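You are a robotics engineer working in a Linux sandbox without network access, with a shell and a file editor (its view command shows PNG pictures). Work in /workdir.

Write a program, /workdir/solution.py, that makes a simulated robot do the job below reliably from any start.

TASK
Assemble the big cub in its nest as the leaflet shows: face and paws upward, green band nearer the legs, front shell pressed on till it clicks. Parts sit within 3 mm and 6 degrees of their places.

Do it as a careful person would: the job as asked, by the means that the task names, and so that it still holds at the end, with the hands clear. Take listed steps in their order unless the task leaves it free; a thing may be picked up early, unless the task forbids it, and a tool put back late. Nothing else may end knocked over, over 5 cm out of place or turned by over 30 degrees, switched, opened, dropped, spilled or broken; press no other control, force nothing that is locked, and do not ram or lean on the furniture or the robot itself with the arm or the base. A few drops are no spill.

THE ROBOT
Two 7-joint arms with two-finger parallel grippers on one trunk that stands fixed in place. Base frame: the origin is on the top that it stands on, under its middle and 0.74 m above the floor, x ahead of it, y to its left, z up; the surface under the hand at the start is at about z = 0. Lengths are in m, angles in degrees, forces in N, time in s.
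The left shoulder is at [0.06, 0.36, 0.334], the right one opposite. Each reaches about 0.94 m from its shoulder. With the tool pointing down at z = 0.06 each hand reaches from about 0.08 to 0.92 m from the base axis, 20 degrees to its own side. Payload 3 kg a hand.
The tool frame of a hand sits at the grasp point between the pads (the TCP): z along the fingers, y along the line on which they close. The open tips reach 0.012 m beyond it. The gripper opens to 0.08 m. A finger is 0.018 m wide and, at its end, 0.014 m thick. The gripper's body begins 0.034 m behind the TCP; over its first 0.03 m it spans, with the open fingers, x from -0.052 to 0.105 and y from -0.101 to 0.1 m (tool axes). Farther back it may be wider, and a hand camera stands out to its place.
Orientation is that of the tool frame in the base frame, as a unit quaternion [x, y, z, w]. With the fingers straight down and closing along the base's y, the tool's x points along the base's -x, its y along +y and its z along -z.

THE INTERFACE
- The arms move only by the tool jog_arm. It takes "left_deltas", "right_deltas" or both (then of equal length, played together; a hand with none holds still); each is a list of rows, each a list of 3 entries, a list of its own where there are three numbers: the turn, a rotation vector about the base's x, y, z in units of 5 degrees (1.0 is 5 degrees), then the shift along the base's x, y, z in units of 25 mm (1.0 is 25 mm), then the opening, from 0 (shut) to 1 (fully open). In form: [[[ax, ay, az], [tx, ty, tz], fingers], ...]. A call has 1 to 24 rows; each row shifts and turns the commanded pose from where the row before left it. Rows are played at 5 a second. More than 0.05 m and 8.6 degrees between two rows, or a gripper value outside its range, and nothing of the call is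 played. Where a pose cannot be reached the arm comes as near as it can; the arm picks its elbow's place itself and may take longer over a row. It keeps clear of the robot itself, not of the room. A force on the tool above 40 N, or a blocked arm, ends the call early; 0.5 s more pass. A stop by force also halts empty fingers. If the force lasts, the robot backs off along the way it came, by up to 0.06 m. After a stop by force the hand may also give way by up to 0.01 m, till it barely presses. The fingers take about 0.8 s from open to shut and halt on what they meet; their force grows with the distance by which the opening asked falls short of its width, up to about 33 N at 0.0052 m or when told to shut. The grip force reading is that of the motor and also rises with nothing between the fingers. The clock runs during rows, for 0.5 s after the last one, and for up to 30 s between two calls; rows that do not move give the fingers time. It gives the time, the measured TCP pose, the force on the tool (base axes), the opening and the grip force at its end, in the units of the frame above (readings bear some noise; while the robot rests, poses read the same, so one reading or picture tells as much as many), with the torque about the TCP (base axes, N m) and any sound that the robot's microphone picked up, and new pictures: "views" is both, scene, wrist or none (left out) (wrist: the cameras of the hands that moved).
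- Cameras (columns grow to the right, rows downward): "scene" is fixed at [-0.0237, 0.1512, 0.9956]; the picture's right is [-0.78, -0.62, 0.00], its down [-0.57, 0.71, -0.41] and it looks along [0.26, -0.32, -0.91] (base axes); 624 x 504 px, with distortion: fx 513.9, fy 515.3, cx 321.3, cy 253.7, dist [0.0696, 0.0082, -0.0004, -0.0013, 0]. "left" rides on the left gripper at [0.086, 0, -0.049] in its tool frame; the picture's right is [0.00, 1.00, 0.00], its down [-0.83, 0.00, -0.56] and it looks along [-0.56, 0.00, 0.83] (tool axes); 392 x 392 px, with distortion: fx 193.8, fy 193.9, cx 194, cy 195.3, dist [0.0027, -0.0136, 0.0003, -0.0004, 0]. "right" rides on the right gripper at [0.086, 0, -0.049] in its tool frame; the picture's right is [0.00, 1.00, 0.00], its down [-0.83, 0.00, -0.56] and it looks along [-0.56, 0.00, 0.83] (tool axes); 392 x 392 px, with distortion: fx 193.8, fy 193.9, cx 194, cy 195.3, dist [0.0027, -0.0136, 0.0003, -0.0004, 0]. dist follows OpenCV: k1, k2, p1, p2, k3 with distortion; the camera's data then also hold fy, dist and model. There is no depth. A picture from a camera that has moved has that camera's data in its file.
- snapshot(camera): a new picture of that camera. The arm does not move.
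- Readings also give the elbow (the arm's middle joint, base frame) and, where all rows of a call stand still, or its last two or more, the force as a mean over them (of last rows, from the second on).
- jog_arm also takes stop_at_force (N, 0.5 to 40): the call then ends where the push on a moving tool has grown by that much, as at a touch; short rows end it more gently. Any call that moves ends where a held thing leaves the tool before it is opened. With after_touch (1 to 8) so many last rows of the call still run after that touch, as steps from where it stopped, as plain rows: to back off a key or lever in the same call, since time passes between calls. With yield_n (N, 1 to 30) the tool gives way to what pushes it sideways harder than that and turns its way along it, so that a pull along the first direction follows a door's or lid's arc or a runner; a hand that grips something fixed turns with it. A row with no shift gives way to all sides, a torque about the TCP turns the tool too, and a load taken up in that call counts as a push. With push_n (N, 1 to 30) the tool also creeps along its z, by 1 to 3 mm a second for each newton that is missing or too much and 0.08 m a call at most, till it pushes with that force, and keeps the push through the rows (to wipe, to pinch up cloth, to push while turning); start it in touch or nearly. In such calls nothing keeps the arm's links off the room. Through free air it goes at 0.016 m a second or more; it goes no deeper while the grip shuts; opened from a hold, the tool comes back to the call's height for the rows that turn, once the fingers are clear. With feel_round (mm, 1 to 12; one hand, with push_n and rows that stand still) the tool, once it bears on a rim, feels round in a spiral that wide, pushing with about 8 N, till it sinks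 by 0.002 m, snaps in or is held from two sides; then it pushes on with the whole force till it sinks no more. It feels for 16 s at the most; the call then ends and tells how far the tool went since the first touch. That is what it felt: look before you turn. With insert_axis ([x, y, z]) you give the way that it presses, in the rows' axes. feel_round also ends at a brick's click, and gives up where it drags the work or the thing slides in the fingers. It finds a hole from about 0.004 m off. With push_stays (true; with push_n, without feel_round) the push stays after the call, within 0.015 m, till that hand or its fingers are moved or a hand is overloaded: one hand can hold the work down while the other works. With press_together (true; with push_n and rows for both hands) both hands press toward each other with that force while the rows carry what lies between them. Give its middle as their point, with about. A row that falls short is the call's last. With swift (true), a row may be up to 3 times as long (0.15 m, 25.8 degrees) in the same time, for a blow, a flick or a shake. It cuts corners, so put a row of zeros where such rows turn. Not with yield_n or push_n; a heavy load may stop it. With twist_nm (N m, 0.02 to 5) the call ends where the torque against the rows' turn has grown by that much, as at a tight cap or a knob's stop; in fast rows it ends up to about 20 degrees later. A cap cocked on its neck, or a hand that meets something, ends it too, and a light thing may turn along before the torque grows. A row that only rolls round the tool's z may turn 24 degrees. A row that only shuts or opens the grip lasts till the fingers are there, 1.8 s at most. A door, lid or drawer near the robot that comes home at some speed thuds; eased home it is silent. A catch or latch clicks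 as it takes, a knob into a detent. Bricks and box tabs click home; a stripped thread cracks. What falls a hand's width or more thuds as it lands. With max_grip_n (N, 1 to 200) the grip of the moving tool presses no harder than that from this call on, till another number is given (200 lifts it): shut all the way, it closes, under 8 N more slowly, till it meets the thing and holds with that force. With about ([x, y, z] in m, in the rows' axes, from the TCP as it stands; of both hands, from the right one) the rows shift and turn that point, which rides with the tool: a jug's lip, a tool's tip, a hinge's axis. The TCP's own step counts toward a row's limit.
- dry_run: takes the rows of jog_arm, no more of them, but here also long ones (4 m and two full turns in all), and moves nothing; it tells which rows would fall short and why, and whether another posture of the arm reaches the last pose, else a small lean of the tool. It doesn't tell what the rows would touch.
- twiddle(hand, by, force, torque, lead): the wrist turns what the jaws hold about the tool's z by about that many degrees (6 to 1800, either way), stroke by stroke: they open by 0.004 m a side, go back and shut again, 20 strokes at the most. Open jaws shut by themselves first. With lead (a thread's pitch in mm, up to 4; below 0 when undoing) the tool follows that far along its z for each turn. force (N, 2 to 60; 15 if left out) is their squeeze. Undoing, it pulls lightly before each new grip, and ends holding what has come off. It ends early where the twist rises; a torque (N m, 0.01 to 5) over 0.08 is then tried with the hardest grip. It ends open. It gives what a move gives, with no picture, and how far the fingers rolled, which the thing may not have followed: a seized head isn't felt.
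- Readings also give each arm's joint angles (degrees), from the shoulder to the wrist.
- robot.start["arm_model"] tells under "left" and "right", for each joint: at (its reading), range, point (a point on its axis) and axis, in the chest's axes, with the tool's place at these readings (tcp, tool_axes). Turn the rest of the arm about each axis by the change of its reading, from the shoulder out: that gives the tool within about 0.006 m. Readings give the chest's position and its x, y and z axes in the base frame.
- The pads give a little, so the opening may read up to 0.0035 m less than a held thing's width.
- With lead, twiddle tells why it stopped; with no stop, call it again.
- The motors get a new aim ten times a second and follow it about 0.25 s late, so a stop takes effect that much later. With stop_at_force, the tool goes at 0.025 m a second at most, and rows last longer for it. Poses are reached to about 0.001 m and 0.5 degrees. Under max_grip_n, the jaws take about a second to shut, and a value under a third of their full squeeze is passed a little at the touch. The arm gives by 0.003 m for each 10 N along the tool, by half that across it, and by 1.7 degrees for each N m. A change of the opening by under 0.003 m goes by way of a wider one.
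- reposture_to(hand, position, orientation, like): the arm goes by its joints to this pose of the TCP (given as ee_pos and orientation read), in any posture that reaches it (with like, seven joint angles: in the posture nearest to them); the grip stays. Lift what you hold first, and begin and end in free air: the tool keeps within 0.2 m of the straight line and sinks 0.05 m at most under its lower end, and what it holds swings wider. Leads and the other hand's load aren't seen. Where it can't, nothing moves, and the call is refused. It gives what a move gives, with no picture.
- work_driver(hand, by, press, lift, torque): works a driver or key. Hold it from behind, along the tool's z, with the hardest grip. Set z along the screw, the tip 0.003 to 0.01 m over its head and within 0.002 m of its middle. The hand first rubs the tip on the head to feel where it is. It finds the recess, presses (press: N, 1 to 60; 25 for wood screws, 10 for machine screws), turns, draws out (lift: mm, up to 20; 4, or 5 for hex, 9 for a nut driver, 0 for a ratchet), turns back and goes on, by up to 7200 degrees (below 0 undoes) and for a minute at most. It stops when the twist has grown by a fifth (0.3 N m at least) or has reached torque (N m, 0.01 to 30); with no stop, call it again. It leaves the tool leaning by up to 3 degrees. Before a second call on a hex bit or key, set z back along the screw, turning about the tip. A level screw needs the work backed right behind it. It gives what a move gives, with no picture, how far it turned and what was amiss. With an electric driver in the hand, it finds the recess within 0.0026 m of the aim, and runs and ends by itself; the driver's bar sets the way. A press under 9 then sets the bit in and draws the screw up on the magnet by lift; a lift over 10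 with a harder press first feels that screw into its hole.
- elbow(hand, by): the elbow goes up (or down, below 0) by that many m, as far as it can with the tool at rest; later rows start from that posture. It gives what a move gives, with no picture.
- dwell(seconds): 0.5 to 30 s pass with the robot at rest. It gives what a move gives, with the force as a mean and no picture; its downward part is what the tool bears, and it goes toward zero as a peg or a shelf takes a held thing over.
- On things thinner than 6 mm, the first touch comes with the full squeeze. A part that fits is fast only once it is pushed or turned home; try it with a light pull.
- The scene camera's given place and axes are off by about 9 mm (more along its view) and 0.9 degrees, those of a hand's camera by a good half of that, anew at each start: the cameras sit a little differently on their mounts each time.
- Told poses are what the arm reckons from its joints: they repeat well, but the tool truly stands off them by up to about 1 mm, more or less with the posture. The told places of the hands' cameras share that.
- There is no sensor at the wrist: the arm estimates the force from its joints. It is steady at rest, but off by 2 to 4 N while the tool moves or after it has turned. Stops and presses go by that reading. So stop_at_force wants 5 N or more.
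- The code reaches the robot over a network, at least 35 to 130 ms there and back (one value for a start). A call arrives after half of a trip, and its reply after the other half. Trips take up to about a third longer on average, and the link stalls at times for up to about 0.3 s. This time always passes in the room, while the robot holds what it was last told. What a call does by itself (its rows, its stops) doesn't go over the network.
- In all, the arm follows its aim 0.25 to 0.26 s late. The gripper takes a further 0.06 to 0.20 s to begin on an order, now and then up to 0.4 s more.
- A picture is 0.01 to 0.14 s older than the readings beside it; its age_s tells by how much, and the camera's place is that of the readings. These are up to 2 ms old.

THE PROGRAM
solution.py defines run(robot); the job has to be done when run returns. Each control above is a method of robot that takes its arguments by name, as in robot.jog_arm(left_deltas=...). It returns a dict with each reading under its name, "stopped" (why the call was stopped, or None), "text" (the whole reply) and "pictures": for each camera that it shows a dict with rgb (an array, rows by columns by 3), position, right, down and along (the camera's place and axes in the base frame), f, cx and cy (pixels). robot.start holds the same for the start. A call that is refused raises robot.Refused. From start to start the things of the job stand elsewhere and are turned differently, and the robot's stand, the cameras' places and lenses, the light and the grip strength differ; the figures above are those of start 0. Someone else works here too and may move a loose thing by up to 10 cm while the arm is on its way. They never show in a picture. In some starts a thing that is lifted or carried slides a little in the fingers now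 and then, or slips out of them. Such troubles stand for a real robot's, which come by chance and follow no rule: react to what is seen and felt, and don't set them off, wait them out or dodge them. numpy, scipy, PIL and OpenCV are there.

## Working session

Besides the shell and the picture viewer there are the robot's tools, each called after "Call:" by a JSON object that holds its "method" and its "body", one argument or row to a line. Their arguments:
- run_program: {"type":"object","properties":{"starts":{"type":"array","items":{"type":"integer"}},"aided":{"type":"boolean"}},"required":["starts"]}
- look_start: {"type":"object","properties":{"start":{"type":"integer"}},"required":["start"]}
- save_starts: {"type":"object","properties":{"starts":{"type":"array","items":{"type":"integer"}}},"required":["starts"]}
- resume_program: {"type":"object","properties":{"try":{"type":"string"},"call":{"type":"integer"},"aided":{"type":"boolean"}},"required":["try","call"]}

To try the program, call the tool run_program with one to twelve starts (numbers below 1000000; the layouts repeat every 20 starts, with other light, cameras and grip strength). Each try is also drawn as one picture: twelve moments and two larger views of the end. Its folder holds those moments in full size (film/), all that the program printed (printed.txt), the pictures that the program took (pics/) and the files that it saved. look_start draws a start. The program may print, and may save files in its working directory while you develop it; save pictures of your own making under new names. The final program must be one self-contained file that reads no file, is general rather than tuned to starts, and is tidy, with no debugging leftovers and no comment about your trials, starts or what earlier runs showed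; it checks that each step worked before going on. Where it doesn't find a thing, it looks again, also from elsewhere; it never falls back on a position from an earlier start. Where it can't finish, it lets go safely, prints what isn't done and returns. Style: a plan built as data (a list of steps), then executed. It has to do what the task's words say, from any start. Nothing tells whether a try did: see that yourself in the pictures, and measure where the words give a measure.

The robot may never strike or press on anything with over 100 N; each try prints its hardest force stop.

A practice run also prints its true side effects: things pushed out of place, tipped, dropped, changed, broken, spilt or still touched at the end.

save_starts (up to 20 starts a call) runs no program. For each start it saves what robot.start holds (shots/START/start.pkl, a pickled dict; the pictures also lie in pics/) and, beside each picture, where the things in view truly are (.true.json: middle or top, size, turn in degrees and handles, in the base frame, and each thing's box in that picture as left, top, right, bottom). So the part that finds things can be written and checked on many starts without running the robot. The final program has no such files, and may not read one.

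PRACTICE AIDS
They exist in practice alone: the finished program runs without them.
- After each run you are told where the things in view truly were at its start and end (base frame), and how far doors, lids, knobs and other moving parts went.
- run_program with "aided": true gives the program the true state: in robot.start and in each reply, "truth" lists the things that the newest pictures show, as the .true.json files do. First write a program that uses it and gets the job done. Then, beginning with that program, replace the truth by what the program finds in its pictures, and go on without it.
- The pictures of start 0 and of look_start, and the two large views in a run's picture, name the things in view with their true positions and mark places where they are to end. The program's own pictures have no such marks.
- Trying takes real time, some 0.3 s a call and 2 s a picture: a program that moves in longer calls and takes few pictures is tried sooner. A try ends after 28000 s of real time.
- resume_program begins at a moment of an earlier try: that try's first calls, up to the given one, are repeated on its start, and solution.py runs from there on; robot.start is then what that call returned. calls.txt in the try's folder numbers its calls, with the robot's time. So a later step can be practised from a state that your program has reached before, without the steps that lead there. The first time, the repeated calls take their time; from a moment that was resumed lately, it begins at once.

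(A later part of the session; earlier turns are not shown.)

```bash
cd /workdir; sed -n 1,350p dev/job.py
```

```text
from find import *


# ---------------------------------------------------------------- the job

SEATS = {"back shell": (BACK, np.eye(4)),  # in the leaflet's order, and in the back shell's frame
         **{name: (KINDS[name.split()[-1]], flat(x * MM, y * MM, yaw, 0.008)) for name, (x, y, yaw) in POSTS.items()},
         "front shell": (FRONT, shift(z=SHELL_RIM * MM))}
IN_POCKET = shift(z=POCKET_FLOOR * MM)

# Where a camera goes to look the table over: the hand, its eye and the point on the table that it looks at.
OUTLOOKS = [("left", (0.17, 0.12, 0.4), (0.31, 0.12)), ("right", (0.17, -0.1, 0.4), (0.31, -0.1)),
            ("right", (0.2, 0.16, 0.27), (0.1, 0.18)), ("left", (0.2, -0.14, 0.27), (0.1, -0.17)),
            ("right", (0.24, -0.17, 0.27), (0.35, -0.17)), ("left", (0.27, 0.27, 0.27), (0.35, 0.28)),
            ("right", (0.22, 0.02, 0.25), (0.3, 0.02)), ("left", (0.3, 0.36, 0.33), (0.35, 0.42)),
            ("right", (0.28, -0.33, 0.33), (0.3, -0.36)), ("right", (0.1, 0.14, 0.36), (-0.04, 0.14)),
            ("left", (0.1, -0.14, 0.36), (-0.04, -0.14))]
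NEST_VIEWS = [(-0.08, 0.02, 0.17), (0.0, 0.1, 0.17), (0.02, -0.1, 0.17), (0.05, 0.0, 0.18), (-0.03, 0.0, 0.22),
              (-0.06, -0.09, 0.2), (-0.06, 0.09, 0.2)]  # eyes, from the nest's middle
SIDE_VIEWS = [(0.0, 0.09, 0.15), (0.0, -0.09, 0.15), (-0.09, 0.0, 0.15), (0.06, 0.0, 0.17), (0.0, 0.0, 0.18),
              (-0.07, 0.08, 0.16), (-0.07, -0.08, 0.16), (-0.11, 0.0, 0.21)]  # eyes, from a spot on the table
CUB_VIEWS = [(-0.03, 0.0, 0.17), (0.0, 0.07, 0.16), (0.0, -0.07, 0.16)]

GRIP_FORCE = 20  # N
HOVER = 0.035  # how far over a part the hand stops to look
CARRY = 0.026  # how far over its seat a part is brought
PLAYS = [(0.014, 0), (0.009, 15), (0.005, 40)]  # how much wider than a part the fingers may open, with a cost
LEANS = range(-30, 51, 10)  # of a hand that takes a part; its camera goes down with the lower ones
# How a part may have moved in the fingers, likeliest first: by how much, and where the search for it begins.
SLIDES = [*((spreads(0.7, 0.3, 0.7, 2, 1, 6), turn("z", yaw)) for yaw in (0, 6, -6)),
          *((spreads(2, 0.4, 2, 5, 4, 5), nudge) for nudge in (
              np.eye(4), turn("y", 9), turn("y", -9), turn("z", 10), turn("z", -10), shift(z=0.004),
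              *(shift(x, 0, z) for z in (0, -0.005) for x in (0.004, -0.004)), shift(z=-0.005)))]


class Grasp:
    """A way to hold a part. Frame is the tool's pose, and pinch where the pads meet it, both in the part's frame."""

    def __init__(self, hand, frame, pinch, width, cost, key):
        self.hand, self.frame, self.pinch, self.width, self.cost, self.key = hand, frame, pinch, width, cost, key
        self.opening = self.posture = None
        self.seats = False  # whether the part can go to its seat in this grasp
        self.stroke = None  # for rolling a limb: how far the shut fingers go along the tool's y

    def varied(self, **changes):
        other = copy.copy(self)
        vars(other).update(changes)
        return other


def tips_below(lean):
    """How far the fingertips reach below the TCP of a leaning hand."""
    return TIP * np.cos(np.radians(lean)) + 0.009 * abs(np.sin(np.radians(lean)))


def grasps_of(part, holds, hands):
    """The ways to take a part from above, as it lies."""
    kind, into = part.kind, inv(part.place)
    for x, skew, cost in holds:
        middle = apply(part.place, (x * MM, 0, kind.bulk[2]))
        pinch = into @ flat(*middle[:2], yaw_of(part.place) + skew, middle[2])
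        points = apply(inv(pinch), kind.shape.points)
        sides = points[np.abs(points[:, 0]) < 0.01, 1]
        pinch = pinch @ shift(y=(sides.min() + sides.max()) / 2)
        for about, lean in itertools.product((0, 180), LEANS):
            over = tips_below(lean) - TIP + kind.rise * (1 - np.cos(np.radians(lean)))
            frame = pinch @ flat(0, 0, about, over) @ turn("y", lean) @ shift(z=kind.rise) @ DOWN
            blind = (0 if kind in (BACK, FRONT) else about / 3) + 2 * max(-10 - lean, 0)
            yield from (Grasp(hand, frame, pinch, np.ptp(sides), cost + blind + abs(lean),
                              (hand.side, kind.name, x, skew, about, lean)) for hand in hands)


def rolls_of(part, hands):
    """The ways to roll a fallen limb towards upright under the shut fingertips, each with where it would pass."""
    (x, radius), kind = part.kind.barrel, part.kind
    lie = np.degrees(np.arctan2(part.place[2, 1], part.place[2, 2]))
    axle = flat(*apply(part.place, (x, 0, kind.bulk[2]))[:2], yaw_of(part.place), part.bulk[2])
    for degrees in (lie,) if abs(lie) < 135 else (70, -70):
        way = radius * np.radians(degrees)
        swept = [axle @ shift(y=way * k) @ turn("x", -degrees * k) @ inv(axle) @ part.place for k in (0.3, 0.7, 1, 1.4)]
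        for about, hand in itertools.product((0, 180), hands):
            frame = inv(part.place) @ axle @ flat(0, -way / 2, about, radius + TIP) @ DOWN
            roll = Grasp(hand, frame, frame, 0.0, about / 9, (hand.side, kind.name, "roll", round(degrees), about))
            yield roll.varied(stroke=2 * way * (-1 if about else 1)), np.array(swept)


def poises(kind, grasp):
    """Poses in which a held part may be let go over the table, each with a cost: best is level, with no fall."""
    for lean in range(-50, 81, 10):
        tool = turn("y", lean) @ DOWN
        place = tool @ inv(grasp.frame)
        needs = (-apply(place, kind.shape.sketch)[:, 2].min(), tips_below(lean) + 0.0013,
                 (HAND_BALLS[:, 3] + 0.006 - apply(tool, HAND_BALLS[:, :3])[:, 2]).max())
        tilt, fall = tilt_of(place), max(needs) - needs[0]
        if kind.barrel and grasp.pinch[2, 2] < 0.7:
            tilt = tilt_of(place @ grasp.pinch)
        yield shift(z=max(needs)) @ place, 2 * tilt + 8 * max(tilt - 22, 0) + 6000 * fall


class Job:
    def __init__(self, robot):
        self.room, readings = Room(), dict(robot.start)
        self.hands = {side: Hand(robot, side, readings, self.room) for side in ("left", "right")}
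        self.hands["left"].other, self.hands["right"].other = self.hands["right"], self.hands["left"]
        self.nest = self.leaflet = None
        self.nest_for = {}  # where each hand found the nest: each arm reckons a little off
        self.outlooks = []  # the first pictures of the table
        self.loose, self.fitted = [], {}  # the parts on the table, and those on their seats
        self.held = self.grasp = None
        self.last_seen = []  # where parts went missing
        self.riddles = []  # where something was seen but not made out
        self.amiss = []  # the seats that were found empty at the last check
        self.shaken = False  # whether the parts put in may have been knocked since they were last checked
        self.trying, self.failures = None, collections.Counter()  # of grasps

    # -- what is where

    @property
    def clicked(self):
        return any("snap" in hand.heard for hand in self.hands.values())

    def scene(self, *without):
        """The shapes and poses of all that is known, the nest first, but for some parts."""
        parts = [*self.fitted.values(), *self.loose, *([self.held] if self.held else [])]
        return [(NEST, self.nest), (LEAFLET, self.leaflet @ turn("y", LEAFLET_LEAN)), (MAST, np.eye(4)),
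                *(part.item for part in parts if part not in without)]

    def update_room(self):
        self.room.clouds = {part: apply(part.place, part.kind.shape.cloud) for part in [*self.loose, *self.fitted.values()]}

    def seat(self, name):
        """Where a part belongs. Limbs and the head share out any skew of the back shell in the nest."""
        if name == "back shell":
            return self.nest @ IN_POCKET
        skew = 0 if name == "front shell" else self.skew("back shell")
        return self.fitted["back shell"].place @ SEATS[name][1] @ turn("z", -skew / 2)

    def skew(self, name):
        return yaw_of(inv(self.seat(name)) @ self.fitted[name].place)

    def seated(self, name, part):
        error = inv(self.seat(name)) @ part.place
        return part.kind is SEATS[name][0] and np.linalg.norm(error[:3, 3]) < 0.0028 and tilt_of(error) < 7 and \
            abs(yaw_of(error)) < 22

    def settled(self, name, place):
        """Where a part is that seems to be at this place on its seat: a post lets it turn, but not move."""
        kind, seat = SEATS[name][0], self.seat(name)
        if kind in (BACK, FRONT):
            return level(place, seat[2, 3]) if kind is BACK else seat
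        x, y, _ = apply(inv(seat) @ place, kind.bulk)
        return seat @ turn("z", np.degrees(np.arctan2(y, x)))

    def sight_nest(self, look):
        """Moves the nest, with all that is in it, to where this picture shows it."""
        items = [(NEST, self.nest), *(part.item for part in self.fitted.values())]
        whole = Shape([(apply(inv(self.nest) @ m, s.points) / MM, s.faces, s.paint) for s, m in items])
        others, usual = self.scene(*self.fitted.values())[1:], self.nest_for[look.hand]
        fit = best_fit(0.7, (Fit(look, whole, usual, spreads(mm, mm, mm * 0.7, 0.1, 0.1, 0.5), others, reach, nudge=nudge)
                             for mm, reach, nudge in ((1.5, 5, inv(usual) @ self.nest), (1.5, 5, np.eye(4)),
                                                      (4, 14, np.eye(4)))))
        if fit.match > 0.45:
            step = level(fit.place, fit.place[2, 3]) @ inv(self.nest)
            self.nest = step @ self.nest
            for part in self.fitted.values():
                part.place = step @ part.place
        return fit.match > 0.45

    def notice(self, look):
        """Brings the list of loose parts up to date with a picture, and gives those that it shows."""
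        resting = [part for part in self.loose if part.doubt]
        finder = Finder(look, self.scene(*resting), resting)
        seen = finder.parts()
        self.riddles += finder.riddles
        for old in resting:
            same = [part for part in seen if np.linalg.norm(part.bulk - old.bulk) < 0.02]
            if same and old.doubt < 0.8 * same[0].doubt and np.linalg.norm(same[0].bulk - old.bulk) < 0.004:
                seen.remove(same[0])
            elif same or look.read_at(cv2.erode(finder.bare.astype(np.uint8), np.ones((5, 5))), old.bulk):
                self.loose.remove(old)
                self.last_seen += [] if same else [old.bulk]
        self.loose += seen
        self.update_room()
        return seen

    def missing(self):
        wanted = collections.Counter(kind for name, (kind, _) in SEATS.items() if name not in self.fitted)
        return wanted - collections.Counter(part.kind for part in self.loose)

    def strays(self):
        return [part for part in self.loose if nest_gap(self.nest, part.bulk) < 0]

    def search(self):
        """Looks from ever more places till every part is accounted for."""
        close = [(side, (x + dx, y, 0.24), (x, y)) for x, y, _ in self.last_seen[-1:] for dx in (-0.04, 0.06)
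                for side in sorted(self.hands, key=lambda s: self.hands[s].parked)]
        studied = []

        def study_riddles(within):
            for spot in sorted(self.riddles, key=lambda spot: nest_gap(self.nest, spot)):
                taken = studied + [part.bulk for part in self.loose]
                likely = nest_gap(self.nest, spot) < within and -0.03 < spot[0] < self.leaflet[0, 3] + 0.02
                if self.missing() and likely and len(studied) < 5 and cKDTree([*taken, (0, 0, 0)]).query(spot)[0] > 0.035:
                    studied.append(spot)
                    self.study(spot)

        for side, eye, target in close + OUTLOOKS:
            study_riddles(0.03)
            if self.missing():
                with contextlib.suppress(Trouble):
                    self.notice(self.hands[side].gaze(eye, (*target, 0)))
        self.riddles.append(self.nest[:3, 3] + (0, 0, 0.03))
        study_riddles(0.4)
        self.last_seen, self.riddles = [], []

    def study(self, spot):
        """Looks at a spot from all round for a missing part that may lie in any way, or may have fallen into place."""
        looks = []
        for hand, offset in itertools.product(sorted(self.hands.values(), key=lambda hand: hand.parked), SIDE_VIEWS):
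            if len(looks) < 4:
                with contextlib.suppress(Trouble):
                    looks.append(hand.gaze(spot + offset, spot, opening=FULL_OPENING))
                    self.inspect(looks[-1])
        seats = [Part(kind, self.seat(name) @ turn("z", yaw)) for name, (kind, _) in SEATS.items()
                 if name not in self.fitted and (self.fitted or kind is BACK) and kind in self.missing()
                 for yaw in {BACK: (0, 15, -15, 180), FRONT: (0, 180)}.get(kind, (0,))]
        part = Riddle(looks, self.scene(), spot).solve(self.missing(), seats) if len(looks) > 2 else None
        self.loose += [part] if part else []
        self.update_room()

    # -- the first steps

    def draw_back(self):
        for hand in self.hands.values():
            if hand.tool[0, 3] > 0.32:
                hand.glide(shift(-0.02, 0, 0.03) @ hand.aim)
                hand.glide(shift(0.3, hand.aim[1, 3], 0.42) @ DOWN, step=0.025)
        if any(hand.tool[0, 3] > 0.32 for hand in self.hands.values()):
            raise Trouble("the hands did not come back from the leaflet")

    def find_fixtures(self):
        self.outlooks = []
        for side, eye, target in OUTLOOKS:
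            with contextlib.suppress(Trouble):
                self.outlooks.append(self.hands[side].gaze(eye, (*target, 0), opening=0))
                nest = find_nest(self.outlooks[-1])
                self.nest = self.nest if nest is None else level(nest)
            if len(self.outlooks) > 1 and self.nest is not None and self.set_fixtures():
                return
        raise Trouble("found no nest or no leaflet")

    def set_fixtures(self):
        self.leaflet = find_leaflet(self.outlooks)
        if self.leaflet is not None:
            self.room.set_leaflet(self.leaflet @ shift(-0.003), 0.215)
            self.room.boxes["nest"] = (self.nest, *NEST_BOX)
            self.room.boxes["nest's lugs"] = (self.nest, (-0.013, -0.098, -1), (0.013, 0.098, 0.007))
        return self.leaflet is not None

    def calibrate_camera(self, side):
        hand, sightings, middle = self.hands[side], [], self.nest[:3, 3]
        for offset in NEST_VIEWS:
            with contextlib.suppress(Trouble):
                look = hand.gaze(middle + offset, middle + (0.03, 0, 0), opening=FULL_OPENING)
                place = find_nest(look)
                sightings += [] if place is None else [(look, place)]
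            if len(sightings) == 4:
                self.nest = self.nest_for[hand] = calibrate(hand, sightings)
                return
        raise Trouble(f"the {side} camera did not see the nest from enough sides")

    def find_parts(self):
        if not self.set_fixtures():
            raise Trouble("found no leaflet")
        for look in self.outlooks:
            self.notice(look)
        self.search()
        if self.missing():
            print("not found yet:", ", ".join(kind.name for kind in self.missing()))
        self.room.boxes.pop("parts not seen yet", None)

    # -- choosing grasps

    def usable(self, grasps, place, height, without=(), spare=0.0):
        """Those grasps that can come down from a height to a part at this place, with opening, posture and cost."""
        gap, aside, found = self.room.survey(without), self.room.survey(without, floor=-1), []
        for hand in self.hands.values():
            chains, clear = [], []
            for grasp in (g for g in grasps if g.hand is hand):
                chain, ways = np.array([shift(z=h) @ place @ grasp.frame for h in (height, 0)]), []
                for play, cost in PLAYS:
                    opening = min(grasp.width + play, FULL_OPENING)
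                    if hand.tool_slack(gap, chain, opening, NO_LOAD, spare).min() > 0:
                        lack = -hand.tool_slack(aside, chain, opening, NO_LOAD, 0.0025).min() if without else 0
                        ways.append(grasp.varied(opening=opening, cost=grasp.cost + cost + 50000 * max(lack, 0)))
                clear += [min(ways, key=lambda way: way.cost)] if ways else []
                chains += [chain] if ways else []
            found += [grasp.varied(posture=posture, cost=grasp.cost + cost) for grasp, posture, cost
                      in zip(clear, *hand.postures_for(chains) if chains else ((), ())) if np.isfinite(cost)]
        return found

    def cheapest(self, grasps, *visits):
        """The best of some grasps that is usable for all these visits, as for the last; None if there is none."""
        grasps = [grasp.varied(cost=grasp.cost + 70 * self.failures[grasp.key]) for grasp in grasps]
        grasps, found = sorted(grasps, key=lambda g: g.cost), []
        for first in range(0, len(grasps), 16):
            batch = grasps[first:first + 16]
            if any(grasp.cost < batch[0].cost + 50 * len(visits) for grasp in found):
                break
            for visit in visits:
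                batch = self.usable(batch, *visit)
            found += batch
        return min(found, key=lambda g: g.cost, default=None)

    def direct_grasp(self, part, name):
        """The best grasp that takes a part to its seat."""
        grasps = [grasp.varied(seats=True) for grasp in grasps_of(part, part.kind.holds, self.hands.values())
                  if grasp.frame[2, 2] < -0.6 and abs(grasp.frame[2, 1]) < 0.15 and self.failures[grasp.key] < 2]
        return self.cheapest(grasps, (self.seat(name), CARRY), (part.place, HOVER, [part]))

    def best_roll(self, part):
        """The best way to roll a fallen limb where it lies."""
        if part.kind.barrel and tilt_of(part.place) > 45 and part.bulk[2] < 0.012 and abs(part.place[2, 0]) < 0.2:
            gap, sketch = self.room.survey([part], floor=-1), part.kind.shape.sketch
            rolls = [roll for roll, swept in rolls_of(part, self.hands.values())
                     if gap(apply(swept, sketch), 0 * sketch[:, 0]).min() > 0.004 and self.failures[roll.key] < 3]
            ends = [roll.varied(frame=roll.frame @ shift(y=roll.stroke), stroke=-roll.stroke) for roll in rolls]
            rolls = [end.varied(frame=end.frame @ shift(y=end.stroke), stroke=-end.stroke)
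                     for end in self.usable(ends, part.place, HOVER, [part])]
            return self.cheapest(rolls, (part.place, HOVER, [part]))

    def any_grasp(self, part):
        """The best grasp to take a part elsewhere, and to turn it over if it is upside down."""
        grasps = [grasp.varied(cost=grasp.cost + min(cost for _, cost in poises(part.kind, grasp)))
                  for grasp in grasps_of(part, part.kind.any_holds, self.hands.values())]
        return self.cheapest(grasps, (part.place, HOVER, [part]))

    def choose(self, name):
        """The loose part to take next and the grasp for it: one for this seat, unless another lies in the nest."""
        kind = SEATS[name][0]
        parts = self.strays() or [part for part in self.loose if part.kind is kind]
        for way in (lambda part: part.kind is kind and self.direct_grasp(part, name), self.best_roll, self.any_grasp):
            options = [(part, grasp) for part in parts if (grasp := way(part))]
            if options:
                return min(options, key=lambda option: option[1].cost)
        raise Trouble(f"found no {(parts[0].kind if parts else kind).name} that a hand can take")

    # -- taking a part

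    def hover(self, part, grasp):
```

```bash
cd /workdir; sed -n 350,700p dev/job.py; cat dev/dbg.py dev/t10.py
```

```text
    def hover(self, part, grasp):
        """Goes over a part and gives a picture of it."""
        hand, self.trying = grasp.hand, grasp.key
        hand.other.park()
        hand.glide(opening=grasp.opening)
        hand.travel(shift(z=HOVER) @ part.place @ grasp.frame, grasp.posture)
        hand.glide(opening=grasp.width + 0.03, rest=1)
        return hand.look()

    def grip(self, part, grasp):
        """Goes down round a part and shuts the fingers on it."""
        hand, kind, aim = grasp.hand, part.kind, part.place @ grasp.frame
        if hand.glide(shift(z=0.02) @ aim, opening=grasp.opening) or hand.glide(aim, step=0.004, stop_at_force=12):
            raise Trouble(f"the fingers met something on their way to the {kind.name}")
        look = hand.look()
        fit = Fit(look, kind.shape, part.place, spreads(2, 2, 0.5, 1, 1, 3), self.scene(part), 6, grasp.pinch)
        if fit.match > 0.45:
            there, part.place = alike(part, fit.place, 0.004, 8), fit.place
        else:
            score, most, *_ = Finder(look, self.scene(part)).rate(part)
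            there = score > 0.3 * most
        if grasp.seats and not there:
            raise Trouble(f"the {kind.name} is not between the fingers")
        aside = (inv(look.tool) @ part.place @ grasp.pinch)[1, 3]
        if abs(aside) > 0.4 * MM:
            hand.glide(hand.aim @ shift(y=aside), rest=1)
        hand.glide(opening=0, max_grip_n=GRIP_FORCE, rest=2)
        grasp.frame = inv(part.place) @ hand.tool
        grasp.frame = grasp.frame @ shift(y=(inv(grasp.frame) @ grasp.pinch)[1, 3])
        swings = [grasp.pinch @ turn("z", a) @ inv(grasp.pinch) for a in ((0,) if grasp.seats else (0, -30, 30))]
        hand.load = apply(inv(grasp.frame) @ np.array(swings), kind.shape.sketch).reshape(-1, 3)
        if part in self.loose:
            self.unlist(part)
        self.held, self.grasp = part, grasp
        self.check_grip()

    def unlist(self, part):
        self.loose = [other for other in self.loose if other is not part]
        self.fitted = {name: other for name, other in self.fitted.items() if other is not part}
        self.update_room()

    def fetch(self, name):
        before, grasp = self.choose(name)
        look = self.hover(before, grasp)
        self.notice(look)
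        part = min(self.loose, key=lambda p: np.linalg.norm(p.bulk - before.bulk), default=None)
        if part is None or part.kind is not before.kind or not alike(part, before.place, 0.012, 15):
            self.trying = None
            raise Trouble(f"the {before.kind.name} is not as it was last seen")
        fit = Fit(look, part.kind.shape, part.place, spreads(2, 2, 0.5, 1, 1, 3), self.scene(part), 6, grasp.pinch)
        if fit.seen > 40 and fit.match < (0.65 if part.doubt else 0.4):
            self.unlist(part)
            self.study(part.bulk)
            raise Trouble(f"the {part.kind.name} does not lie as it seemed to")
        self.shaken |= part in self.strays()
        if grasp.stroke:
            return self.roll(part, grasp)
        self.grip(part, grasp)
        grasp.hand.glide(shift(z=HOVER) @ grasp.hand.aim, step=0.008, rest=1)
        self.check_grip()
        if grasp.seats:
            self.gauge(grasp.hand.look(), settling=True)

    def roll(self, part, grasp):
        """Lays the shut fingertips on a fallen limb and draws them across it."""
        hand, aim = grasp.hand, part.place @ grasp.frame
        hand.glide(shift(z=0.02) @ aim, opening=0, rest=3)
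        if hand.glide(shift(z=0.004) @ aim, step=0.004, rest=2, stop_at_force=12):
            raise Trouble(f"the fingers met something on their way to the {part.kind.name}")
        if any(force > 4 for force in hand.bear_down(aim, np.r_[-1:6] * MM)):
            hand.glide(hand.aim @ shift(0, grasp.stroke, 0.001), step=0.003, rest=2, stop_at_force=20)
        self.unlist(part)
        self.last_seen.append(part.bulk)
        hand.glide(shift(z=HOVER) @ hand.aim, step=0.008)
        hand.glide(opening=0.05, rest=1)
        self.notice(hand.look())

    def gripping(self):
        opening, width = self.grasp.hand.read("opening"), self.grasp.width
        return (width - 0.005 if self.grasp.seats else 0.003) < opening < width + 0.003

    def check_grip(self):
        if not self.gripping():
            raise Trouble(f"the {self.held.kind.name} is not in the fingers")

    def gauge(self, look, settling=False):
        """Measures where the held part is, takes note if it has moved in the fingers, and tells if that was clear."""
        self.check_grip()
        part, grasp, others = self.held, self.grasp, self.scene(self.held)
        shape, pinch, guess = part.kind.shape, grasp.pinch, look.tool @ inv(grasp.frame)
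        settled = spreads(1, 0.2, 1, part.kind.roll, 2, 0.5 + part.kind.roll / 8)
        fit = Fit(look, shape, guess, settled if settling else spreads(0.4, 0.1, 0.4, 0.3, 1, 0.2), others,
                  4 if settling else 2.5, pinch)
        if fit.match < 0.8:
            slid = best_fit(0.8, (Fit(look, shape, guess, spread, others, 5, pinch, nudge) for spread, nudge in SLIDES))
            fit, settling = (slid, True) if slid.match > max(fit.match + 0.1, 0.5) else (fit, settling)
        clear = fit.match > 0.42 and angle_of(inv(guess) @ fit.place) < 22
        part.place = fit.place if clear else guess
        if settling and clear:
            grasp.frame = inv(fit.place) @ look.tool
            grasp.hand.load = apply(inv(grasp.frame), shape.sketch)
        return clear

    # -- putting it in

    def sight_seat(self, name, look):
        if not self.sight_nest(look):
            raise Trouble("cannot see the nest")
        if name != "back shell":
            shell = self.fitted["back shell"]
            fit = Fit(look, BACK.shape, shell.place, spreads(0.5, 0.5, 0.1, 0.1, 0.1, 0.7), self.scene(shell), 3)
            shell.place = self.settled("back shell", fit.place) if fit.match > 0.4 else shell.place
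        return self.seat(name)

    def line_up(self, name, height, tries):
        """Looks, and shifts the held part at this height, till it is over its seat. Gives the aim that would seat it."""
        part, hand = self.held, self.grasp.hand
        for _ in range(tries):
            look = hand.look()
            if not self.gauge(look) and tries > 1:
                self.grasp.seats = False
                raise Trouble(f"cannot see how the {part.kind.name} sits in the fingers")
            seat = self.sight_seat(name, look)
            aim, error = seat @ inv(part.place) @ hand.aim, inv(seat) @ part.place
            if np.linalg.norm(error[:2, 3]) < max(height / 10, 0.0016) and angle_of(error) < (2.5 if tries > 1 else 5):
                return aim
            if tries > 1:
                self.approach(shift(z=height) @ aim)
        raise Trouble(f"the {part.kind.name} does not line up with its seat")

    def approach(self, aim):
        if self.grasp.hand.glide(aim, step=0.004, rest=2, stop_at_force=10):
            raise Trouble(f"the {self.held.kind.name} did not get to its seat")

    def deliver(self, name):
        part, grasp, hand = self.held, self.grasp, self.grasp.hand
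        fits = grasp.seats and part.kind is SEATS[name][0] and self.failures[grasp.key] < 2
        reach = fits and self.cheapest([grasp], (self.seat(name), CARRY, (), -0.0015))
        if not reach:
            return self.set_aside()
        self.trying = grasp.key
        hand.travel(shift(z=CARRY) @ self.seat(name) @ grasp.frame, reach.posture)
        hand.glide(rest=1)
        self.approach(shift(z=0.016) @ self.line_up(name, CARRY, 4))
        self.approach(shift(z=0.009) @ self.line_up(name, 0.016, 4))
        self.lower(self.line_up(name, 0.009, 1), press=name == "front shell")
        if not self.clicked:
            self.gauge(hand.look(), settling=True)
            if not alike(part, self.seat(name), 0.0035, 10):
                raise Trouble(f"the {part.kind.name} does not go down onto its seat")
        self.fitted[name], part.place = part, self.seat(name)
        self.verify(self.release(reach.opening))
        if name not in self.fitted:
            raise Trouble(f"the {name} did not stay on its seat")

    def lower(self, aim, press=False):
        """Lowers the held part till it bears, or presses it home."""
        for force in self.grasp.hand.bear_down(aim, np.r_[-5, -2, 0:12 if press else 2] * MM):
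            if not self.clicked:
                self.check_grip()
            if force > (4 if not press else 6 if self.clicked else 25):
                break

    def release(self, opening):
        """Lets go, rises, and gives a picture from there."""
        hand = self.grasp.hand
        hand.glide(opening=opening, rest=2)
        hand.load, self.held, self.grasp = NO_LOAD, None, None
        hand.glide(shift(z=HOVER) @ hand.aim, step=0.008)
        hand.glide(opening=opening + 0.03, rest=1)
        return hand.look()

    def inspect(self, look):
        """Measures in a picture how the parts put in so far lie, and tells of each that shows whether it is seated."""
        verdicts = {}
        self.sight_nest(look)
        for name in [name for name in SEATS if name in self.fitted][int("front shell" in self.fitted):]:
            part, others = self.fitted[name], self.scene(self.fitted[name])
            spread = spreads(0.7, 0.7, 0.3, 0.5, 0.5, 2) if part.kind is BACK else spreads(0.7, 0.7, 1, 2, 2, 3)
            fit = best_fit(0.7, (Fit(look, part.kind.shape, part.place @ turn("z", yaw), spread, others, 5)
                                 for yaw in (0, 5, -5, 10, -10, 15, -15)))
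            if fit.seen > 60:
                verdicts[name] = fit.match > 0.5 and self.seated(name, Part(part.kind, fit.place))
                if verdicts[name]:
                    part.place = self.settled(name, fit.place)
        self.update_room()
        return verdicts

    def verify(self, look=None):
        """Checks the parts put in so far, from more sides if in doubt, and strikes off those that are not seated."""
        names = [name for name in self.fitted if name != "back shell" or len(self.fitted) == 1]
        verdicts = {} if look is None else {**dict.fromkeys(names, True), **self.inspect(look)}
        hand, middle = min(self.hands.values(), key=lambda hand: hand.parked), self.nest[:3, 3]
        for offset in CUB_VIEWS:
            if not all(verdicts.get(name) for name in names):
                with contextlib.suppress(Trouble):
                    look = hand.gaze(middle + offset, middle + (0.02, 0, 0.02), opening=FULL_OPENING)
                    verdicts.update({name: verdicts.get(name) or seated for name, seated in self.inspect(look).items()})
        self.amiss = [name for name in names if not verdicts.get(name, True)]
        for name in [] if self.clicked else self.amiss:
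            print(f"the {name} is off its seat")
            self.last_seen.append(self.fitted[name].bulk)
            self.unlist(self.fitted[name])

    def set_aside(self):
        """Puts the held part down on a free patch of the table, as nearly upright as the hand can turn it."""
        grasp, hand, kind = self.grasp, self.grasp.hand, self.held.kind
        spots = np.mgrid[0.1:self.leaflet[0, 3] - 0.06:0.03, -0.27:0.28:0.03, 0:1].reshape(3, -1).T
        free = np.minimum.reduce([nest_gap(self.nest, spots) - 0.02, self.leaflet[0, 3] - spots[:, 0] - 0.05,
                                  np.linalg.norm(np.abs(spots) - (0.06, 0.36, 0), axis=1) - 0.18, spots[:, 0] - 0.1,
                                  *(np.linalg.norm(spots - p.bulk, axis=1) - 0.035 for p in self.loose)])
        costs = 4000 * np.maximum(0.06 - free, 0) + 300 * np.linalg.norm(spots - hand.tool[:3, 3], axis=1)
        offers, gap = [], self.room.survey(floor=-1)
        for place, cost in poises(kind, grasp):
            tool = shift(*-apply(place, kind.bulk)[:2]) @ place @ grasp.frame
            offers += [grasp.varied(frame=flat(*spots[k, :2], yaw_of(hand.tool @ DOWN) + yaw) @ tool, key=None,
                                    cost=cost + costs[k] + abs(yaw) / 5 + hand.rng.uniform(0, 25))
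                       for k in np.argsort(costs)[:12] for yaw in range(-135, 181, 45)]
        gaps = gap(apply(np.array([offer.frame for offer in offers]), hand.load), 0 * hand.load[:, 0])
        offers = [offer.varied(cost=offer.cost + 5000 * max(0.02 - room, 0))
                  for offer, room in zip(offers, gaps) if room > 0.004]
        reach, self.shaken = self.cheapest(offers, (np.eye(4), HOVER)), True
        if reach is None:
            raise Trouble(f"found no room to put the {kind.name} down")
        hand.travel(shift(z=HOVER) @ reach.frame, reach.posture)
        self.check_grip()
        if not hand.glide(shift(z=0.009) @ reach.frame, step=0.004, rest=2, stop_at_force=12):
            self.lower(shift(z=0.001) @ reach.frame)
        self.last_seen.append(hand.tool[:3, 3])
        self.notice(self.release(hand.read("opening") + 0.014))

    def fit(self, name):
        """Puts a part on its seat, after any earlier one that has come off again."""
        for _ in range(3 * len(SEATS)):
            empty = next((seat for seat in list(SEATS)[:list(SEATS).index(name) + 1] if seat not in self.fitted), None)
            if empty is None:
                return
            if self.held is not None:
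                self.deliver(empty)
                continue
            self.search()
            part = next((part for part in self.loose if self.seated(empty, part)), None)
            if part is not None:
                self.unlist(part)
                self.fitted[empty], part.place = part, self.settled(empty, part.place)
            elif self.shaken and not self.strays():
                self.shaken = False
                self.true_up(5)
            else:
                self.fetch(empty)
        raise Trouble(f"the {name} is still not in")

    def straighten(self, name):
        """Turns a part on its seat till it points the right way."""
        part = self.fitted[name]
        grasps = [grasp.varied(seats=True) for grasp in grasps_of(part, part.kind.holds, self.hands.values())]
        grasp = self.cheapest(grasps, (part.place, HOVER, [part]))
        if grasp and self.inspect(self.hover(part, grasp)).get(name) and abs(self.skew(name)) > 1.5:
            self.grip(part, grasp)
            step = part.place @ turn("z", -self.skew(name)) @ inv(part.place)
            grasp.hand.glide(step @ grasp.hand.aim, step=0.001, rest=2, stop_at_force=10)
            part.place = step @ part.place
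            self.verify(self.release(grasp.opening))

    def true_up(self, degrees=3):
        """Checks the parts put in so far, and straightens those that are turned by more than so much."""
        self.verify()
        for name, _ in itertools.product(list(SEATS)[:-1], range(2)):
            if name in self.fitted and abs(self.skew(name)) > (2.5 if name == "back shell" else degrees):
                print(f"the {name} is turned by {self.skew(name):.1f} degrees")
                self.straighten(name)

    def press_home(self):
        """If the front shell has not clicked yet: presses on it with the fingertips."""
        self.fit("front shell")
        if self.clicked:
            return
        top, hand = self.fitted["front shell"].place @ shift(z=0.0172 + TIP), min(self.hands.values(), key=lambda h: h.parked)
        hand.glide(opening=0, rest=2)
        hand.go([shift(z=0.02) @ top @ turn("z", yaw) @ DOWN for yaw in range(0, 360, 45)])
        hand.glide(shift(z=-0.014) @ hand.aim, step=0.004, rest=2, stop_at_force=10)
        any(self.clicked or force > 25 for force in hand.bear_down(hand.aim, np.r_[2:21:2] * MM))
        hand.glide(shift(z=HOVER) @ hand.aim, step=0.008)
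        if not self.clicked:
            self.loose.append(self.fitted.pop("front shell"))
            self.fetch("front shell")
            self.set_aside()
            self.verify()
            raise Trouble("the front shell did not click")

    def stand_clear(self):
        for hand in self.hands.values():
            hand.park()

    def recover(self):
        """After trouble: finds out whether a part is still held, and brings the hands up."""
        self.failures.update([self.trying] if self.trying else [])
        self.trying = None
        for hand in self.hands.values():
            hand.aim = hand.tool
        if self.held is not None:
            hand = self.grasp.hand
            hand.glide(rest=4)
            if self.held in self.fitted.values():
                self.verify(self.release(self.grasp.opening))
            elif not self.gripping():
                self.shaken = True
                self.last_seen.append(hand.tool[:3, 3])
                self.notice(self.release(max(hand.read("opening") + 0.005, 0.02)))
        for hand in self.hands.values():
            if hand.aim[2, 3] < 0.06:
                hand.glide(shift(z=HOVER) @ hand.aim, step=0.008)

    def give_up(self):
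        """Puts down what is held, and draws the hands back."""
        for action in (Job.set_aside, Job.set_aside, Job.let_go, Job.stand_clear):
            if self.held is not None or action is Job.stand_clear:
                with contextlib.suppress(Trouble):
                    action(self)

    def let_go(self):
        hand = self.grasp.hand
        hand.glide(shift(z=0.02 - hand.tool[2, 3]) @ hand.tool, step=0.008, stop_at_force=6)
        self.release(hand.read("opening") + 0.01)


PLAN = [(Job.draw_back,), (Job.find_fixtures,), (Job.calibrate_camera, "right"), (Job.calibrate_camera, "left"),
        (Job.find_parts,), (Job.fit, "back shell"), (Job.true_up,), (Job.fit, "left leg"), (Job.fit, "right leg"),
        (Job.fit, "left arm"), (Job.fit, "right arm"), (Job.fit, "head"), (Job.true_up,), (Job.fit, "front shell"),
        (Job.press_home,), (Job.true_up,), (Job.stand_clear,)]
TRIES = 20


def run(robot):
    job = Job(robot)
    for number, (action, *arguments) in enumerate(PLAN):
        for _ in range(TRIES):
            try:
                action(job, *arguments)
                break
            except Trouble as trouble:
                print(trouble)
                with contextlib.suppress(Trouble):
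                    job.recover()
        else:
            job.give_up()
            print("not done:", ", ".join(" ".join([a.__name__.replace("_", " "), *rest]) for a, *rest in PLAN[number:]))
            return
    print(f"not done: seating the {', '.join(job.amiss)}" if job.amiss else "the cub is assembled")
import pickle,builtins,time,traceback,sys
np.set_printoptions(suppress=True,linewidth=170)
def fmt(X): return f"{(X[:3,3]*1000).round(1)} {Rotation.from_matrix(X[:3,:3]).as_euler('ZYX',degrees=True).round(1)}"
OUT=None; LOG=[]; CUR={}; SUMMARY=[]
def dbg(*a):
    builtins.print(f"{CUR['job'].hands['left'].readings['time']:6.1f} c{CUR.get('n',0)}",*a,file=OUT,flush=True)
def print(*a,**k):
    dbg('##',*a); SUMMARY.append(' '.join(map(str,a))[:110])
def _wrap(cls,name,before=None,after=None):
    f=getattr(cls,name)
    def g(self,*a,**k):
        if before: before(self,*a,**k)
        r=f(self,*a,**k)
        if after: after(self,r,*a,**k)
        return r
    g.__name__=f.__name__; setattr(cls,name,g)
def _caller(): 
    return [f.name for f in traceback.extract_stack() if f.name not in('g','_caller','<lambda>','_fit','_look','_call','_call2','<genexpr>','best_fit')]
def _look(h,k):
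    j=CUR['job']; p=dict(h.readings['pictures'][h.side])
    p.update(tag='/'.join(_caller()[-2:]),side=h.side,opening=float(h.read('opening')),H=h.correction.copy(),truth=h.readings.get('truth'),nest=j.nest,leaflet=j.leaflet,
      fitted={n:x.place for n,x in j.fitted.items()},held=(j.held.kind.name,j.grasp.frame) if j.held else None,loose=[(x.kind.name,x.place) for x in j.loose],call=CUR.get('n',0))
    LOG.append(p); k.number=len(LOG)-1; dbg('look',len(LOG)-1,p['tag'],h.side)
    for t in p['truth'] or ():
        if 'cub' in t['name'] and 'leaflet' not in t['name'] and 'nest' not in t['name'] or 'shell' in t['name']:
            if t['tilt']>15 and not (j.held and np.linalg.norm(np.array(t['centre'])-h.tool[:3,3])<0.04): dbg('   TILTED',t['name'],t['centre'],t['yaw'],t['tilt'])
    if p['truth'] and j.held:
        dbg('   truth',[(t['centre'],t['yaw'],t['tilt']) for t in p['truth'] if j.held.kind.name in t['name'] and np.linalg.norm(np.array(t['centre'])-h.tool[:3,3])<0.06])
def _fit(f,r,look,shape,guess,*a,**k):
    who=_caller()[-1]
    if who not in('refine','settle','sight_nest','find_nest',): dbg('   fit',who,([n for n,x in KINDS.items() if x.shape is shape]+['nest'])[0],fmt(f.place),'moved',fmt(inv(guess)@f.place),f'm {f.match:.2f} seen {f.seen:.0f}')
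def _call(h,r,control,**k):
    CUR['n']=CUR.get('n',0)+1
    if control!='snapshot': dbg('      ',control[:3],h.side[0],_caller()[-2],fmt(h.tool@DOWN),'F',h.read('ft_force'),'op',h.read('opening'),h.posture.round().astype(int) if control[0]=='r' else '',r.get('stopped') or '',r.get('heard') or '')
    if r.get('heard') and r['heard']!='snap': SUMMARY.append('heard '+str(r['heard']))
_wrap(Hand,'look',after=_look); _wrap(Fit,'__init__',after=_fit); _wrap(Hand,'call',after=_call)
_wrap(Job,'__init__',after=lambda j,r,robot:CUR.update(job=j))
_wrap(Job,'notice',after=lambda j,r,look:dbg('   notice',getattr(look,'number',0),[(p.kind.name,fmt(p.place),float(round(p.doubt*1000,1))) for p in r],'missing',[k.name for k in j.missing()]))
_wrap(Job,'choose',after=lambda j,r,name:dbg('=== choose',name,fmt(r[0].place),r[1].key,round(r[1].cost),round(r[1].opening,4),'' if r[1].seats else 'ASIDE'))
_wrap(Job,'gauge',after=lambda j,r,*a,**k:dbg('   grasp',fmt(j.grasp.frame@DOWN),'part',fmt(j.held.place)))
_wrap(Job,'set_aside',before=lambda j:print('set aside',j.held.kind.name,f'{tilt_of(j.held.place):.0f}'))
_wrap(Job,'calibrate_camera',after=lambda j,r,side:dbg('=== cal',side,fmt(j.hands[side].correction),'nest',fmt(j.nest)))
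_run=run
def run(robot):
    global OUT
    OUT=open('out.txt','w'); t=time.process_time()
    try: _run(robot)
    except Exception: builtins.print(traceback.format_exc()[-900:])
    finally: pickle.dump(LOG,open('log.pkl','wb'))
    j=CUR['job']
    SUMMARY.append('yaws '+' '.join(f"{yaw_of(inv(j.nest@IN_POCKET@SEATS[n][1])@p.place):.0f}" for n,p in j.fitted.items()))
    for n,p in j.fitted.items(): dbg('final',n,fmt(inv(j.nest@IN_POCKET@SEATS[n][1])@p.place))
    builtins.print(' | '.join(SUMMARY)[-900:],f'cpu {time.process_time()-t:.0f}')
_oc=Hand.call
def _call2(h,control,**k):
    try: return _oc(h,control,**k)
    except Trouble:
        CUR['n']=CUR.get('n',0)+1
        if 'like' in k: dbg('REFUSED',h.side,h.posture.round().astype(int).tolist(),np.round(k['like']).astype(int).tolist(),h.other.posture.round().astype(int).tolist())
        raise
Hand.call=_call2
_wrap(Job,'study',before=lambda j,spot:dbg('=== study',spot.round(3),[k.name for k in j.missing()]),after=lambda j,r,spot:print('studied',[(p.kind.name,(p.bulk*1000).round().tolist(),round(tilt_of(p.place))) for p in j.loose if not p.doubt]))
# offline: grasp feasibility for all layouts with true places
from off import *
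from job import *
import sys
LAY=pickle.load(open('lay.pkl','rb'))
class FR:
    def __init__(s,n): s.start=pickle.load(open(f'../shots/{n}/start.pkl','rb'))
def setup(n):
    j=Job(FR(n)); j.nest,j.leaflet,parts=LAY[n]
    for h in j.hands.values(): h.readings[h.side+'_joint angles']=h.home_posture
    j.room.set_leaflet(j.leaflet@shift(-0.003),0.215); j.room.boxes['nest']=(j.nest,*NEST_BOX); j.room.boxes.pop('parts not seen yet')
    j.room.boxes["lugs"] = (j.nest, (-0.013, -0.098, -1), (0.013, 0.098, 0.007))
    j.loose=[Part(KINDS[k],m) for k,m in parts]; j.update_room(); return j
if __name__=='__main__':
  for n in map(int,sys.argv[1:]):
    j=setup(n); t=time.time(); s=f'{n}: '
    for name in SEATS:
        try:
            part,g=j.choose(name); s+='' if g.seats and g.cost<60 else f"{name[0]}{name.split()[-1][0]} {g.key[0][0]}{g.key[2]},{g.key[3]},{g.key[4]},{g.key[5]} {g.cost:.0f}{'' if g.seats else ' ASIDE '+str((part.bulk[:2]*1000).astype(int))} | "
        except Trouble as e:
            ps=[p for p in j.loose if p.kind is SEATS[name][0]]
            s+=f"{name} NONE {[fmt(p.place) for p in ps]} | "; part=ps[0] if ps else Part(SEATS[name][0],np.eye(4))
        j.unlist(part); part.place=j.seat(name); j.fitted[name]=part; j.update_room()
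    print(s,round(time.time()-t),flush=True)
```

```bash
cd /workdir/dev; cat ed.py off.py show.sh view.py; cat t23.py t22.py; grep -n "choose\|##" ../runs/029_start15/out.txt | head -50
```

```text
def sub(f,a,b,n=1):
    s=open(f).read(); assert s.count(a)>=1,(f,a); assert n!=1 or s.count(a)==1,(f,a,s.count(a)); open(f,'w').write(s.replace(a,b))
def cut(f,a,b,new):
    s=open(f).read(); assert s.count(a)==1,(f,a,s.count(a)); i=s.index(a); j=s.index(b,i); open(f,'w').write(s[:i]+new+s[j:])
# offline helpers
from find import *
def wrap(d): return (d+180)%360-180
import pickle,glob,time
np.set_printoptions(suppress=True,linewidth=170)
def fmt(X): return f"{(X[:3,3]*1000).round(1)} {Rotation.from_matrix(X[:3,:3]).as_euler('ZYX',degrees=True).round(1)}"
class FH:
    def __init__(s): s.correction=np.eye(4); s.balance=None; s.op=0
    def read(s,n): return s.op
def looks(f,hands=None):
    hands=hands or {'left':FH(),'right':FH()}; out=[]
    for p in pickle.load(open(f,'rb')):
        h=hands[p['side']]; h.op=p['opening']
        if 'H' in p: h.correction=p['H']
        k=Look(p,h); k.p=p; out.append(k)
    return out
TR=pickle.load(open('/workdir/dev/truth.pkl','rb'))
OFFS={'arm':0.0212,'leg':0.0212,'head':0.025,'back shell':0,'front shell':0}
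def true_parts(things):
    out=[]
    for t in things:
        kind=t['name'].replace('big cub ','')
        if kind in OFFS: out.append((kind,flat(*t['centre'][:2],t['yaw']+90)@shift(-OFFS[kind]),t))
    return out
def nearest(part,things):
    tp=true_parts(things); d=[np.linalg.norm(apply(m,KINDS[k].bulk)[:2]-part.bulk[:2]) for k,m,_ in tp]; i=int(np.argmin(d))
    return tp[i][0],d[i],wrap(yaw_of(part.place)-yaw_of(tp[i][1]))
#!/bin/bash
# show.sh RUN from to [all]
f=/workdir/runs/$1/out.txt
if [ "$4" = all ]; then awk -v a=$2 -v b=$3 '$1>=a && $1<=b' $f | sed 's/  */ /g' | cut -c1-${5:-170}
else awk -v a=$2 -v b=$3 '$1>=a && $1<=b' $f | grep -v "^ *[0-9.]* c[0-9]*  *\(rep\|jog\) " | sed 's/  */ /g' | cut -c1-${5:-170}; fi
# python3 view.py RUN n1 n2 ...  -> /tmp/v.png : crops round the TCP with the outline of the held part as believed
from off import *
import sys
def overlay(k,items,centre,r,size=420,draw=True):
    view=inv(k.eye); c=apply(view,centre); uv=k.project(c); h=r*k.focal[0]/c[2]; s=size/(2*h)
    M=np.array([[-s,0,size/2+s*uv[0]],[0,-s,size/2+s*uv[1]]])
    im=cv2.warpAffine(np.clip(k.rgb[:,:,::-1],0,255).astype(np.uint8),M,(size,size),flags=cv2.INTER_CUBIC)
    if items and draw:
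        its=[(sh,view@m) for sh,m in [*items,*k.fingers]]
        for i in range(len(items)):
            try: e=Drawing(k,its,k.window(apply(its[i][1],its[i][0].points),8),3).outline([i],1.5)
            except Exception as ex: continue
            for p,a,b in zip(k.project(e['place']),e['inner'],e['outer']):
                q=M@np.r_[p,1]; cv2.circle(im,(int(round(q[0])),int(round(q[1]))),1,(0,0,255) if TRUST[a,b]>0 else (255,0,0),-1)
    return im
def items_of(k):
    p=k.p; it=[]
    if p['held']: it.append((KINDS[p['held'][0]].shape,k.tool@inv(p['held'][1])))
    for n,m in p['fitted'].items(): it.append((KINDS[n.split()[-1] if n.split()[-1] in KINDS else n].shape,m))
    it+=[(KINDS[n].shape,m) for n,m in p['loose']]
    return it
def getlook(run,n,L=None):
    L=L or pickle.load(open(f'/workdir/runs/{run}/log.pkl','rb')); p=L[n]
    h=FH(); h.op=p['opening']; h.correction=p['H']
    first=[q for q in L if q['side']==p['side']][0]; h.op=first['opening']; Look(first,h); h.op=p['opening']
    k=Look(p,h); k.p=p; return k
if __name__=='__main__':
    from sheet import sheet
    run=sys.argv[1]; L=pickle.load(open(f'/workdir/runs/{run}/log.pkl','rb')); ims=[]
    for a in sys.argv[2:]:
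        raw=a.endswith('r'); wide=a.endswith('w'); n=int(a.rstrip('rw')); k=getlook(run,n,L)
        im=overlay(k,items_of(k),apply(k.tool,(0,0,0.012)),0.12 if wide else 0.055,draw=not (raw or wide))
        cv2.putText(im,f"{n} {k.p['tag']}",(4,14),0,0.45,(0,255,255),1); ims.append(im)
    sheet(ims,min(len(ims),3),'/tmp/v.png')
from view import *
for run in sys.argv[1:]:
    L=pickle.load(open(f'/workdir/runs/{run}/log.pkl','rb')); s=run+': '
    for i,(p,q) in enumerate(zip(L,L[1:]+L[-1:])):
        if p['nest'] is not None and p['fitted'] and not np.allclose(p['nest'],q['nest']) and ('gaze' in p['tag'] or 'release' in p['tag'] or i%3==0): s+=f"{i}{p['side'][0]}{p['tag'].split('/')[1][0]}{len(p['fitted'])}:{q['nest'][2,3]*1000:.1f} "
    print(s)
from t21 import *
import re
def comps(h,a,b):
    kin=h.linkage; q=np.linspace(a,b,12); tools,balls=kin.body(q)
    mg=mast_gap(balls)-kin.radii
    feet=np.concatenate([kin.foot,h.other.linkage.foot]); root=kin.link<=2
    far = (kin.link >= 6) | ((kin.link == 5) & (np.linalg.norm(kin.balls - kin.pivots[4], axis=1) < 0.13))
    out=[mg[:,kin.link==l].min() for l in (3,5,6,7)]+[ball_gaps(balls[:,far],kin.radii[far],feet[:,:3],feet[:,3]).min(),ball_gaps(balls[:,far],kin.radii[far],balls[:,root],kin.radii[root]).min(),ball_gaps(balls[:,kin.link==7],kin.radii[kin.link==7],balls[:,kin.link==5][:,:3],kin.radii[kin.link==5][:3]).min(),balls[:,kin.link==7,2].min()]
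    return np.array(out)*1000
A=[];R=[]
for f in sorted(glob.glob('../runs/02[4-9]*/out.txt')):
    j=setup(int(f.split('start')[1].split('/')[0])%20); last={}
    for l in open(f):
        if 'REFUSED' in l:
            s=l.split()[3]; a,b,_=[eval(x) for x in re.findall(r'\[.*?\]',l)]; R.append((s,b,comps(j.hands[s],a,b),comps(j.hands[s],b,b)))
        m=re.search(r' rep ([lr]) .*\[([-\d ]+)\]',l)
        if m:
            s={'l':'left','r':'right'}[m.group(1)]; q=np.array(m.group(2).split(),float)
            if s in last: A.append(np.r_[comps(j.hands[s],last[s],q),comps(j.hands[s],q,q),q])
            last[s]=q
A=np.array(A); print(len(A),'mast3 5 6 7 feet root fore z')
for p in (0,0.2,1,3): print(p,np.percentile(A[:,:8],p,axis=0).round(),np.percentile(A[:,8:16],p,axis=0).round())
print(A[:,16:].min(0),A[:,16:].max(0))
for r in R: print(r[0][0],r[1],r[2].round(),r[3].round())
58:  78.1 c55 === choose back shell [113.2 129.7   0. ] [17.3  0.   0. ] ('left', 'back shell', -2, 0, 180, -10) 89 0.0638 
206: 181.2 c95 === choose left leg [ 104.9 -150.4    0. ] [-79.2   0.    0. ] ('left', 'leg', 30, 0, 180, 30) 191 0.0337 
250: 215.8 c115 ## cannot see how the leg sits in the fingers
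252: 222.7 c116 ## set aside leg 0
274: 254.0 c134 === choose left leg [ 187.4 -164.5   -0. ] [154.3   0.    0. ] ('left', 'leg', 30, 0, 0, -30) 151 0.0337 
306: 277.2 c145 ## set aside leg 4
329: 313.5 c164 === choose left leg [ 189.5 -139.5    0. ] [-161.    0.    0.] ('left', 'leg', 30, 0, 0, -30) 160 0.0287 
384: 340.5 c181 ## cannot see how the leg sits in the fingers
386: 345.4 c182 ## set aside leg 0
410: 382.7 c202 === choose left leg [ 215.5 -166.1    0. ] [147.6   0.    0. ] ('right', 'leg', 30, 0, 0, -30) 163 0.0337 
471: 424.0 c225 ## cannot see how the leg sits in the fingers
473: 428.1 c226 ## set aside leg 0
498: 465.9 c247 === choose left leg [ 192.4 -141.6    0. ] [-162.2    0.     0. ] ('right', 'leg', 30, 0, 180, 30) 166 0.0337 
512: 483.5 c257 ## the leg is not in the fingers
526: 499.1 c266 === choose left leg [ 199.5 -151.4    8.6] [-161.5   -6.   -99. ] ('left', 'leg', 'roll', -99, 0) 7 0.014 ASIDE
552: 540.4 c287 === choose left leg [ 197.4 -144.7   -0. ] [-167.1    0.     0. ] ('left', 'leg', 36, 0, 0, -30) 188 0.0337 
606: 563.8 c303 ## cannot see how the leg sits in the fingers
608: 568.3 c304 ## set aside leg 0
632: 606.1 c324 === choose left leg [ 187.  -165.2    0. ] [150.9   0.    0. ] ('left', 'leg', 36, 0, 180, 30) 213 0.0337 
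684: 631.0 c338 ## cannot see how the leg sits in the fingers
686: 637.7 c339 ## set aside leg 0
704: 657.7 c354 === choose left leg [ 247.6 -165.4   -0. ] [152.9   0.    0. ] ('right', 'leg', 36, 0, 180, 30) 219 0.0337 
783: 699.8 c377 ## cannot see how the leg sits in the fingers
786: 707.5 c379 ## set aside leg 0
804: 728.3 c394 === choose left leg [ 220.3 -142.3    0. ] [-164.6    0.     0. ] ('left', 'leg', 30, 0, 180, 30) 232 0.0337 
866: 764.9 c414 ## cannot see how the leg sits in the fingers
869: 773.1 c416 ## set aside leg 0
886: 793.2 c430 === choose left leg [ 217.1 -165.6   -0. ] [149.8   0.    0. ] ('left', 'leg', 30, 0, 0, -30) 209 0.0337 
958: 825.9 c446 ## cannot see how the leg sits in the fingers
961: 832.3 c448 ## set aside leg 0
983: 864.3 c466 === choose left leg [ 189.4 -143.6    0. ] [-167.    0.    0.] ('right', 'leg', 36, 0, 0, -30) 202 0.0337 
1045: 905.9 c490 ## cannot see how the leg sits in the fingers
1047: 909.9 c491 ## set aside leg 0
1072: 951.9 c512 === choose left leg [ 191.2 -142.8    0. ] [-165.2    0.     0. ] ('right', 'leg', 30, 0, 0, -30) 219 0.0337 
1130: 987.5 c532 ## cannot see how the leg sits in the fingers
1132: 991.9 c533 ## set aside leg 0
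1156:1030.0 c553 === choose left leg [ 190.1 -142.9    0. ] [-164.3    0.     0. ] ('right', 'leg', 30, 0, 180, 30) 237 0.0337 
1216:1059.0 c571 ## cannot see the nest
1219:1067.8 c573 ## set aside leg 1
1375:1298.2 c707 ## studied []
1412:1327.1 c720 ## studied [('arm', [244.0, -287.0, 10.0], 173)]
1418:1342.0 c724 === choose left leg [ 190.8 -142.8    0. ] [-165.9    0.     0. ] ('left', 'leg', 36, 0, 0, -30) 264 0.0337 
1449:1360.8 c734 ## set aside leg 0
1467:1390.1 c749 === choose left leg [ 250.9 -257.5   -0. ] [-104.5    0.     0. ] ('left', 'leg', 24, 0, 0, -10) 23 0.0337 ASIDE
1481:1411.9 c759 ## set aside leg 0
1505:1451.1 c780 === choose left leg [156.  135.1   0. ] [-149.6    0.     0. ] ('right', 'leg', 36, 0, 180, 30) 284 0.0337 
1574:1503.0 c807 ## cannot see how the leg sits in the fingers
1577:1509.2 c809 ## set aside leg 0
1597:1538.6 c826 === choose left leg [157.7 133.4   0. ] [149.9   0.    0. ] ('left', 'leg', 36, 0, 0, -30) 281 0.0337 
1695:1589.4 c850 ## cannot see how the leg sits in the fingers
```

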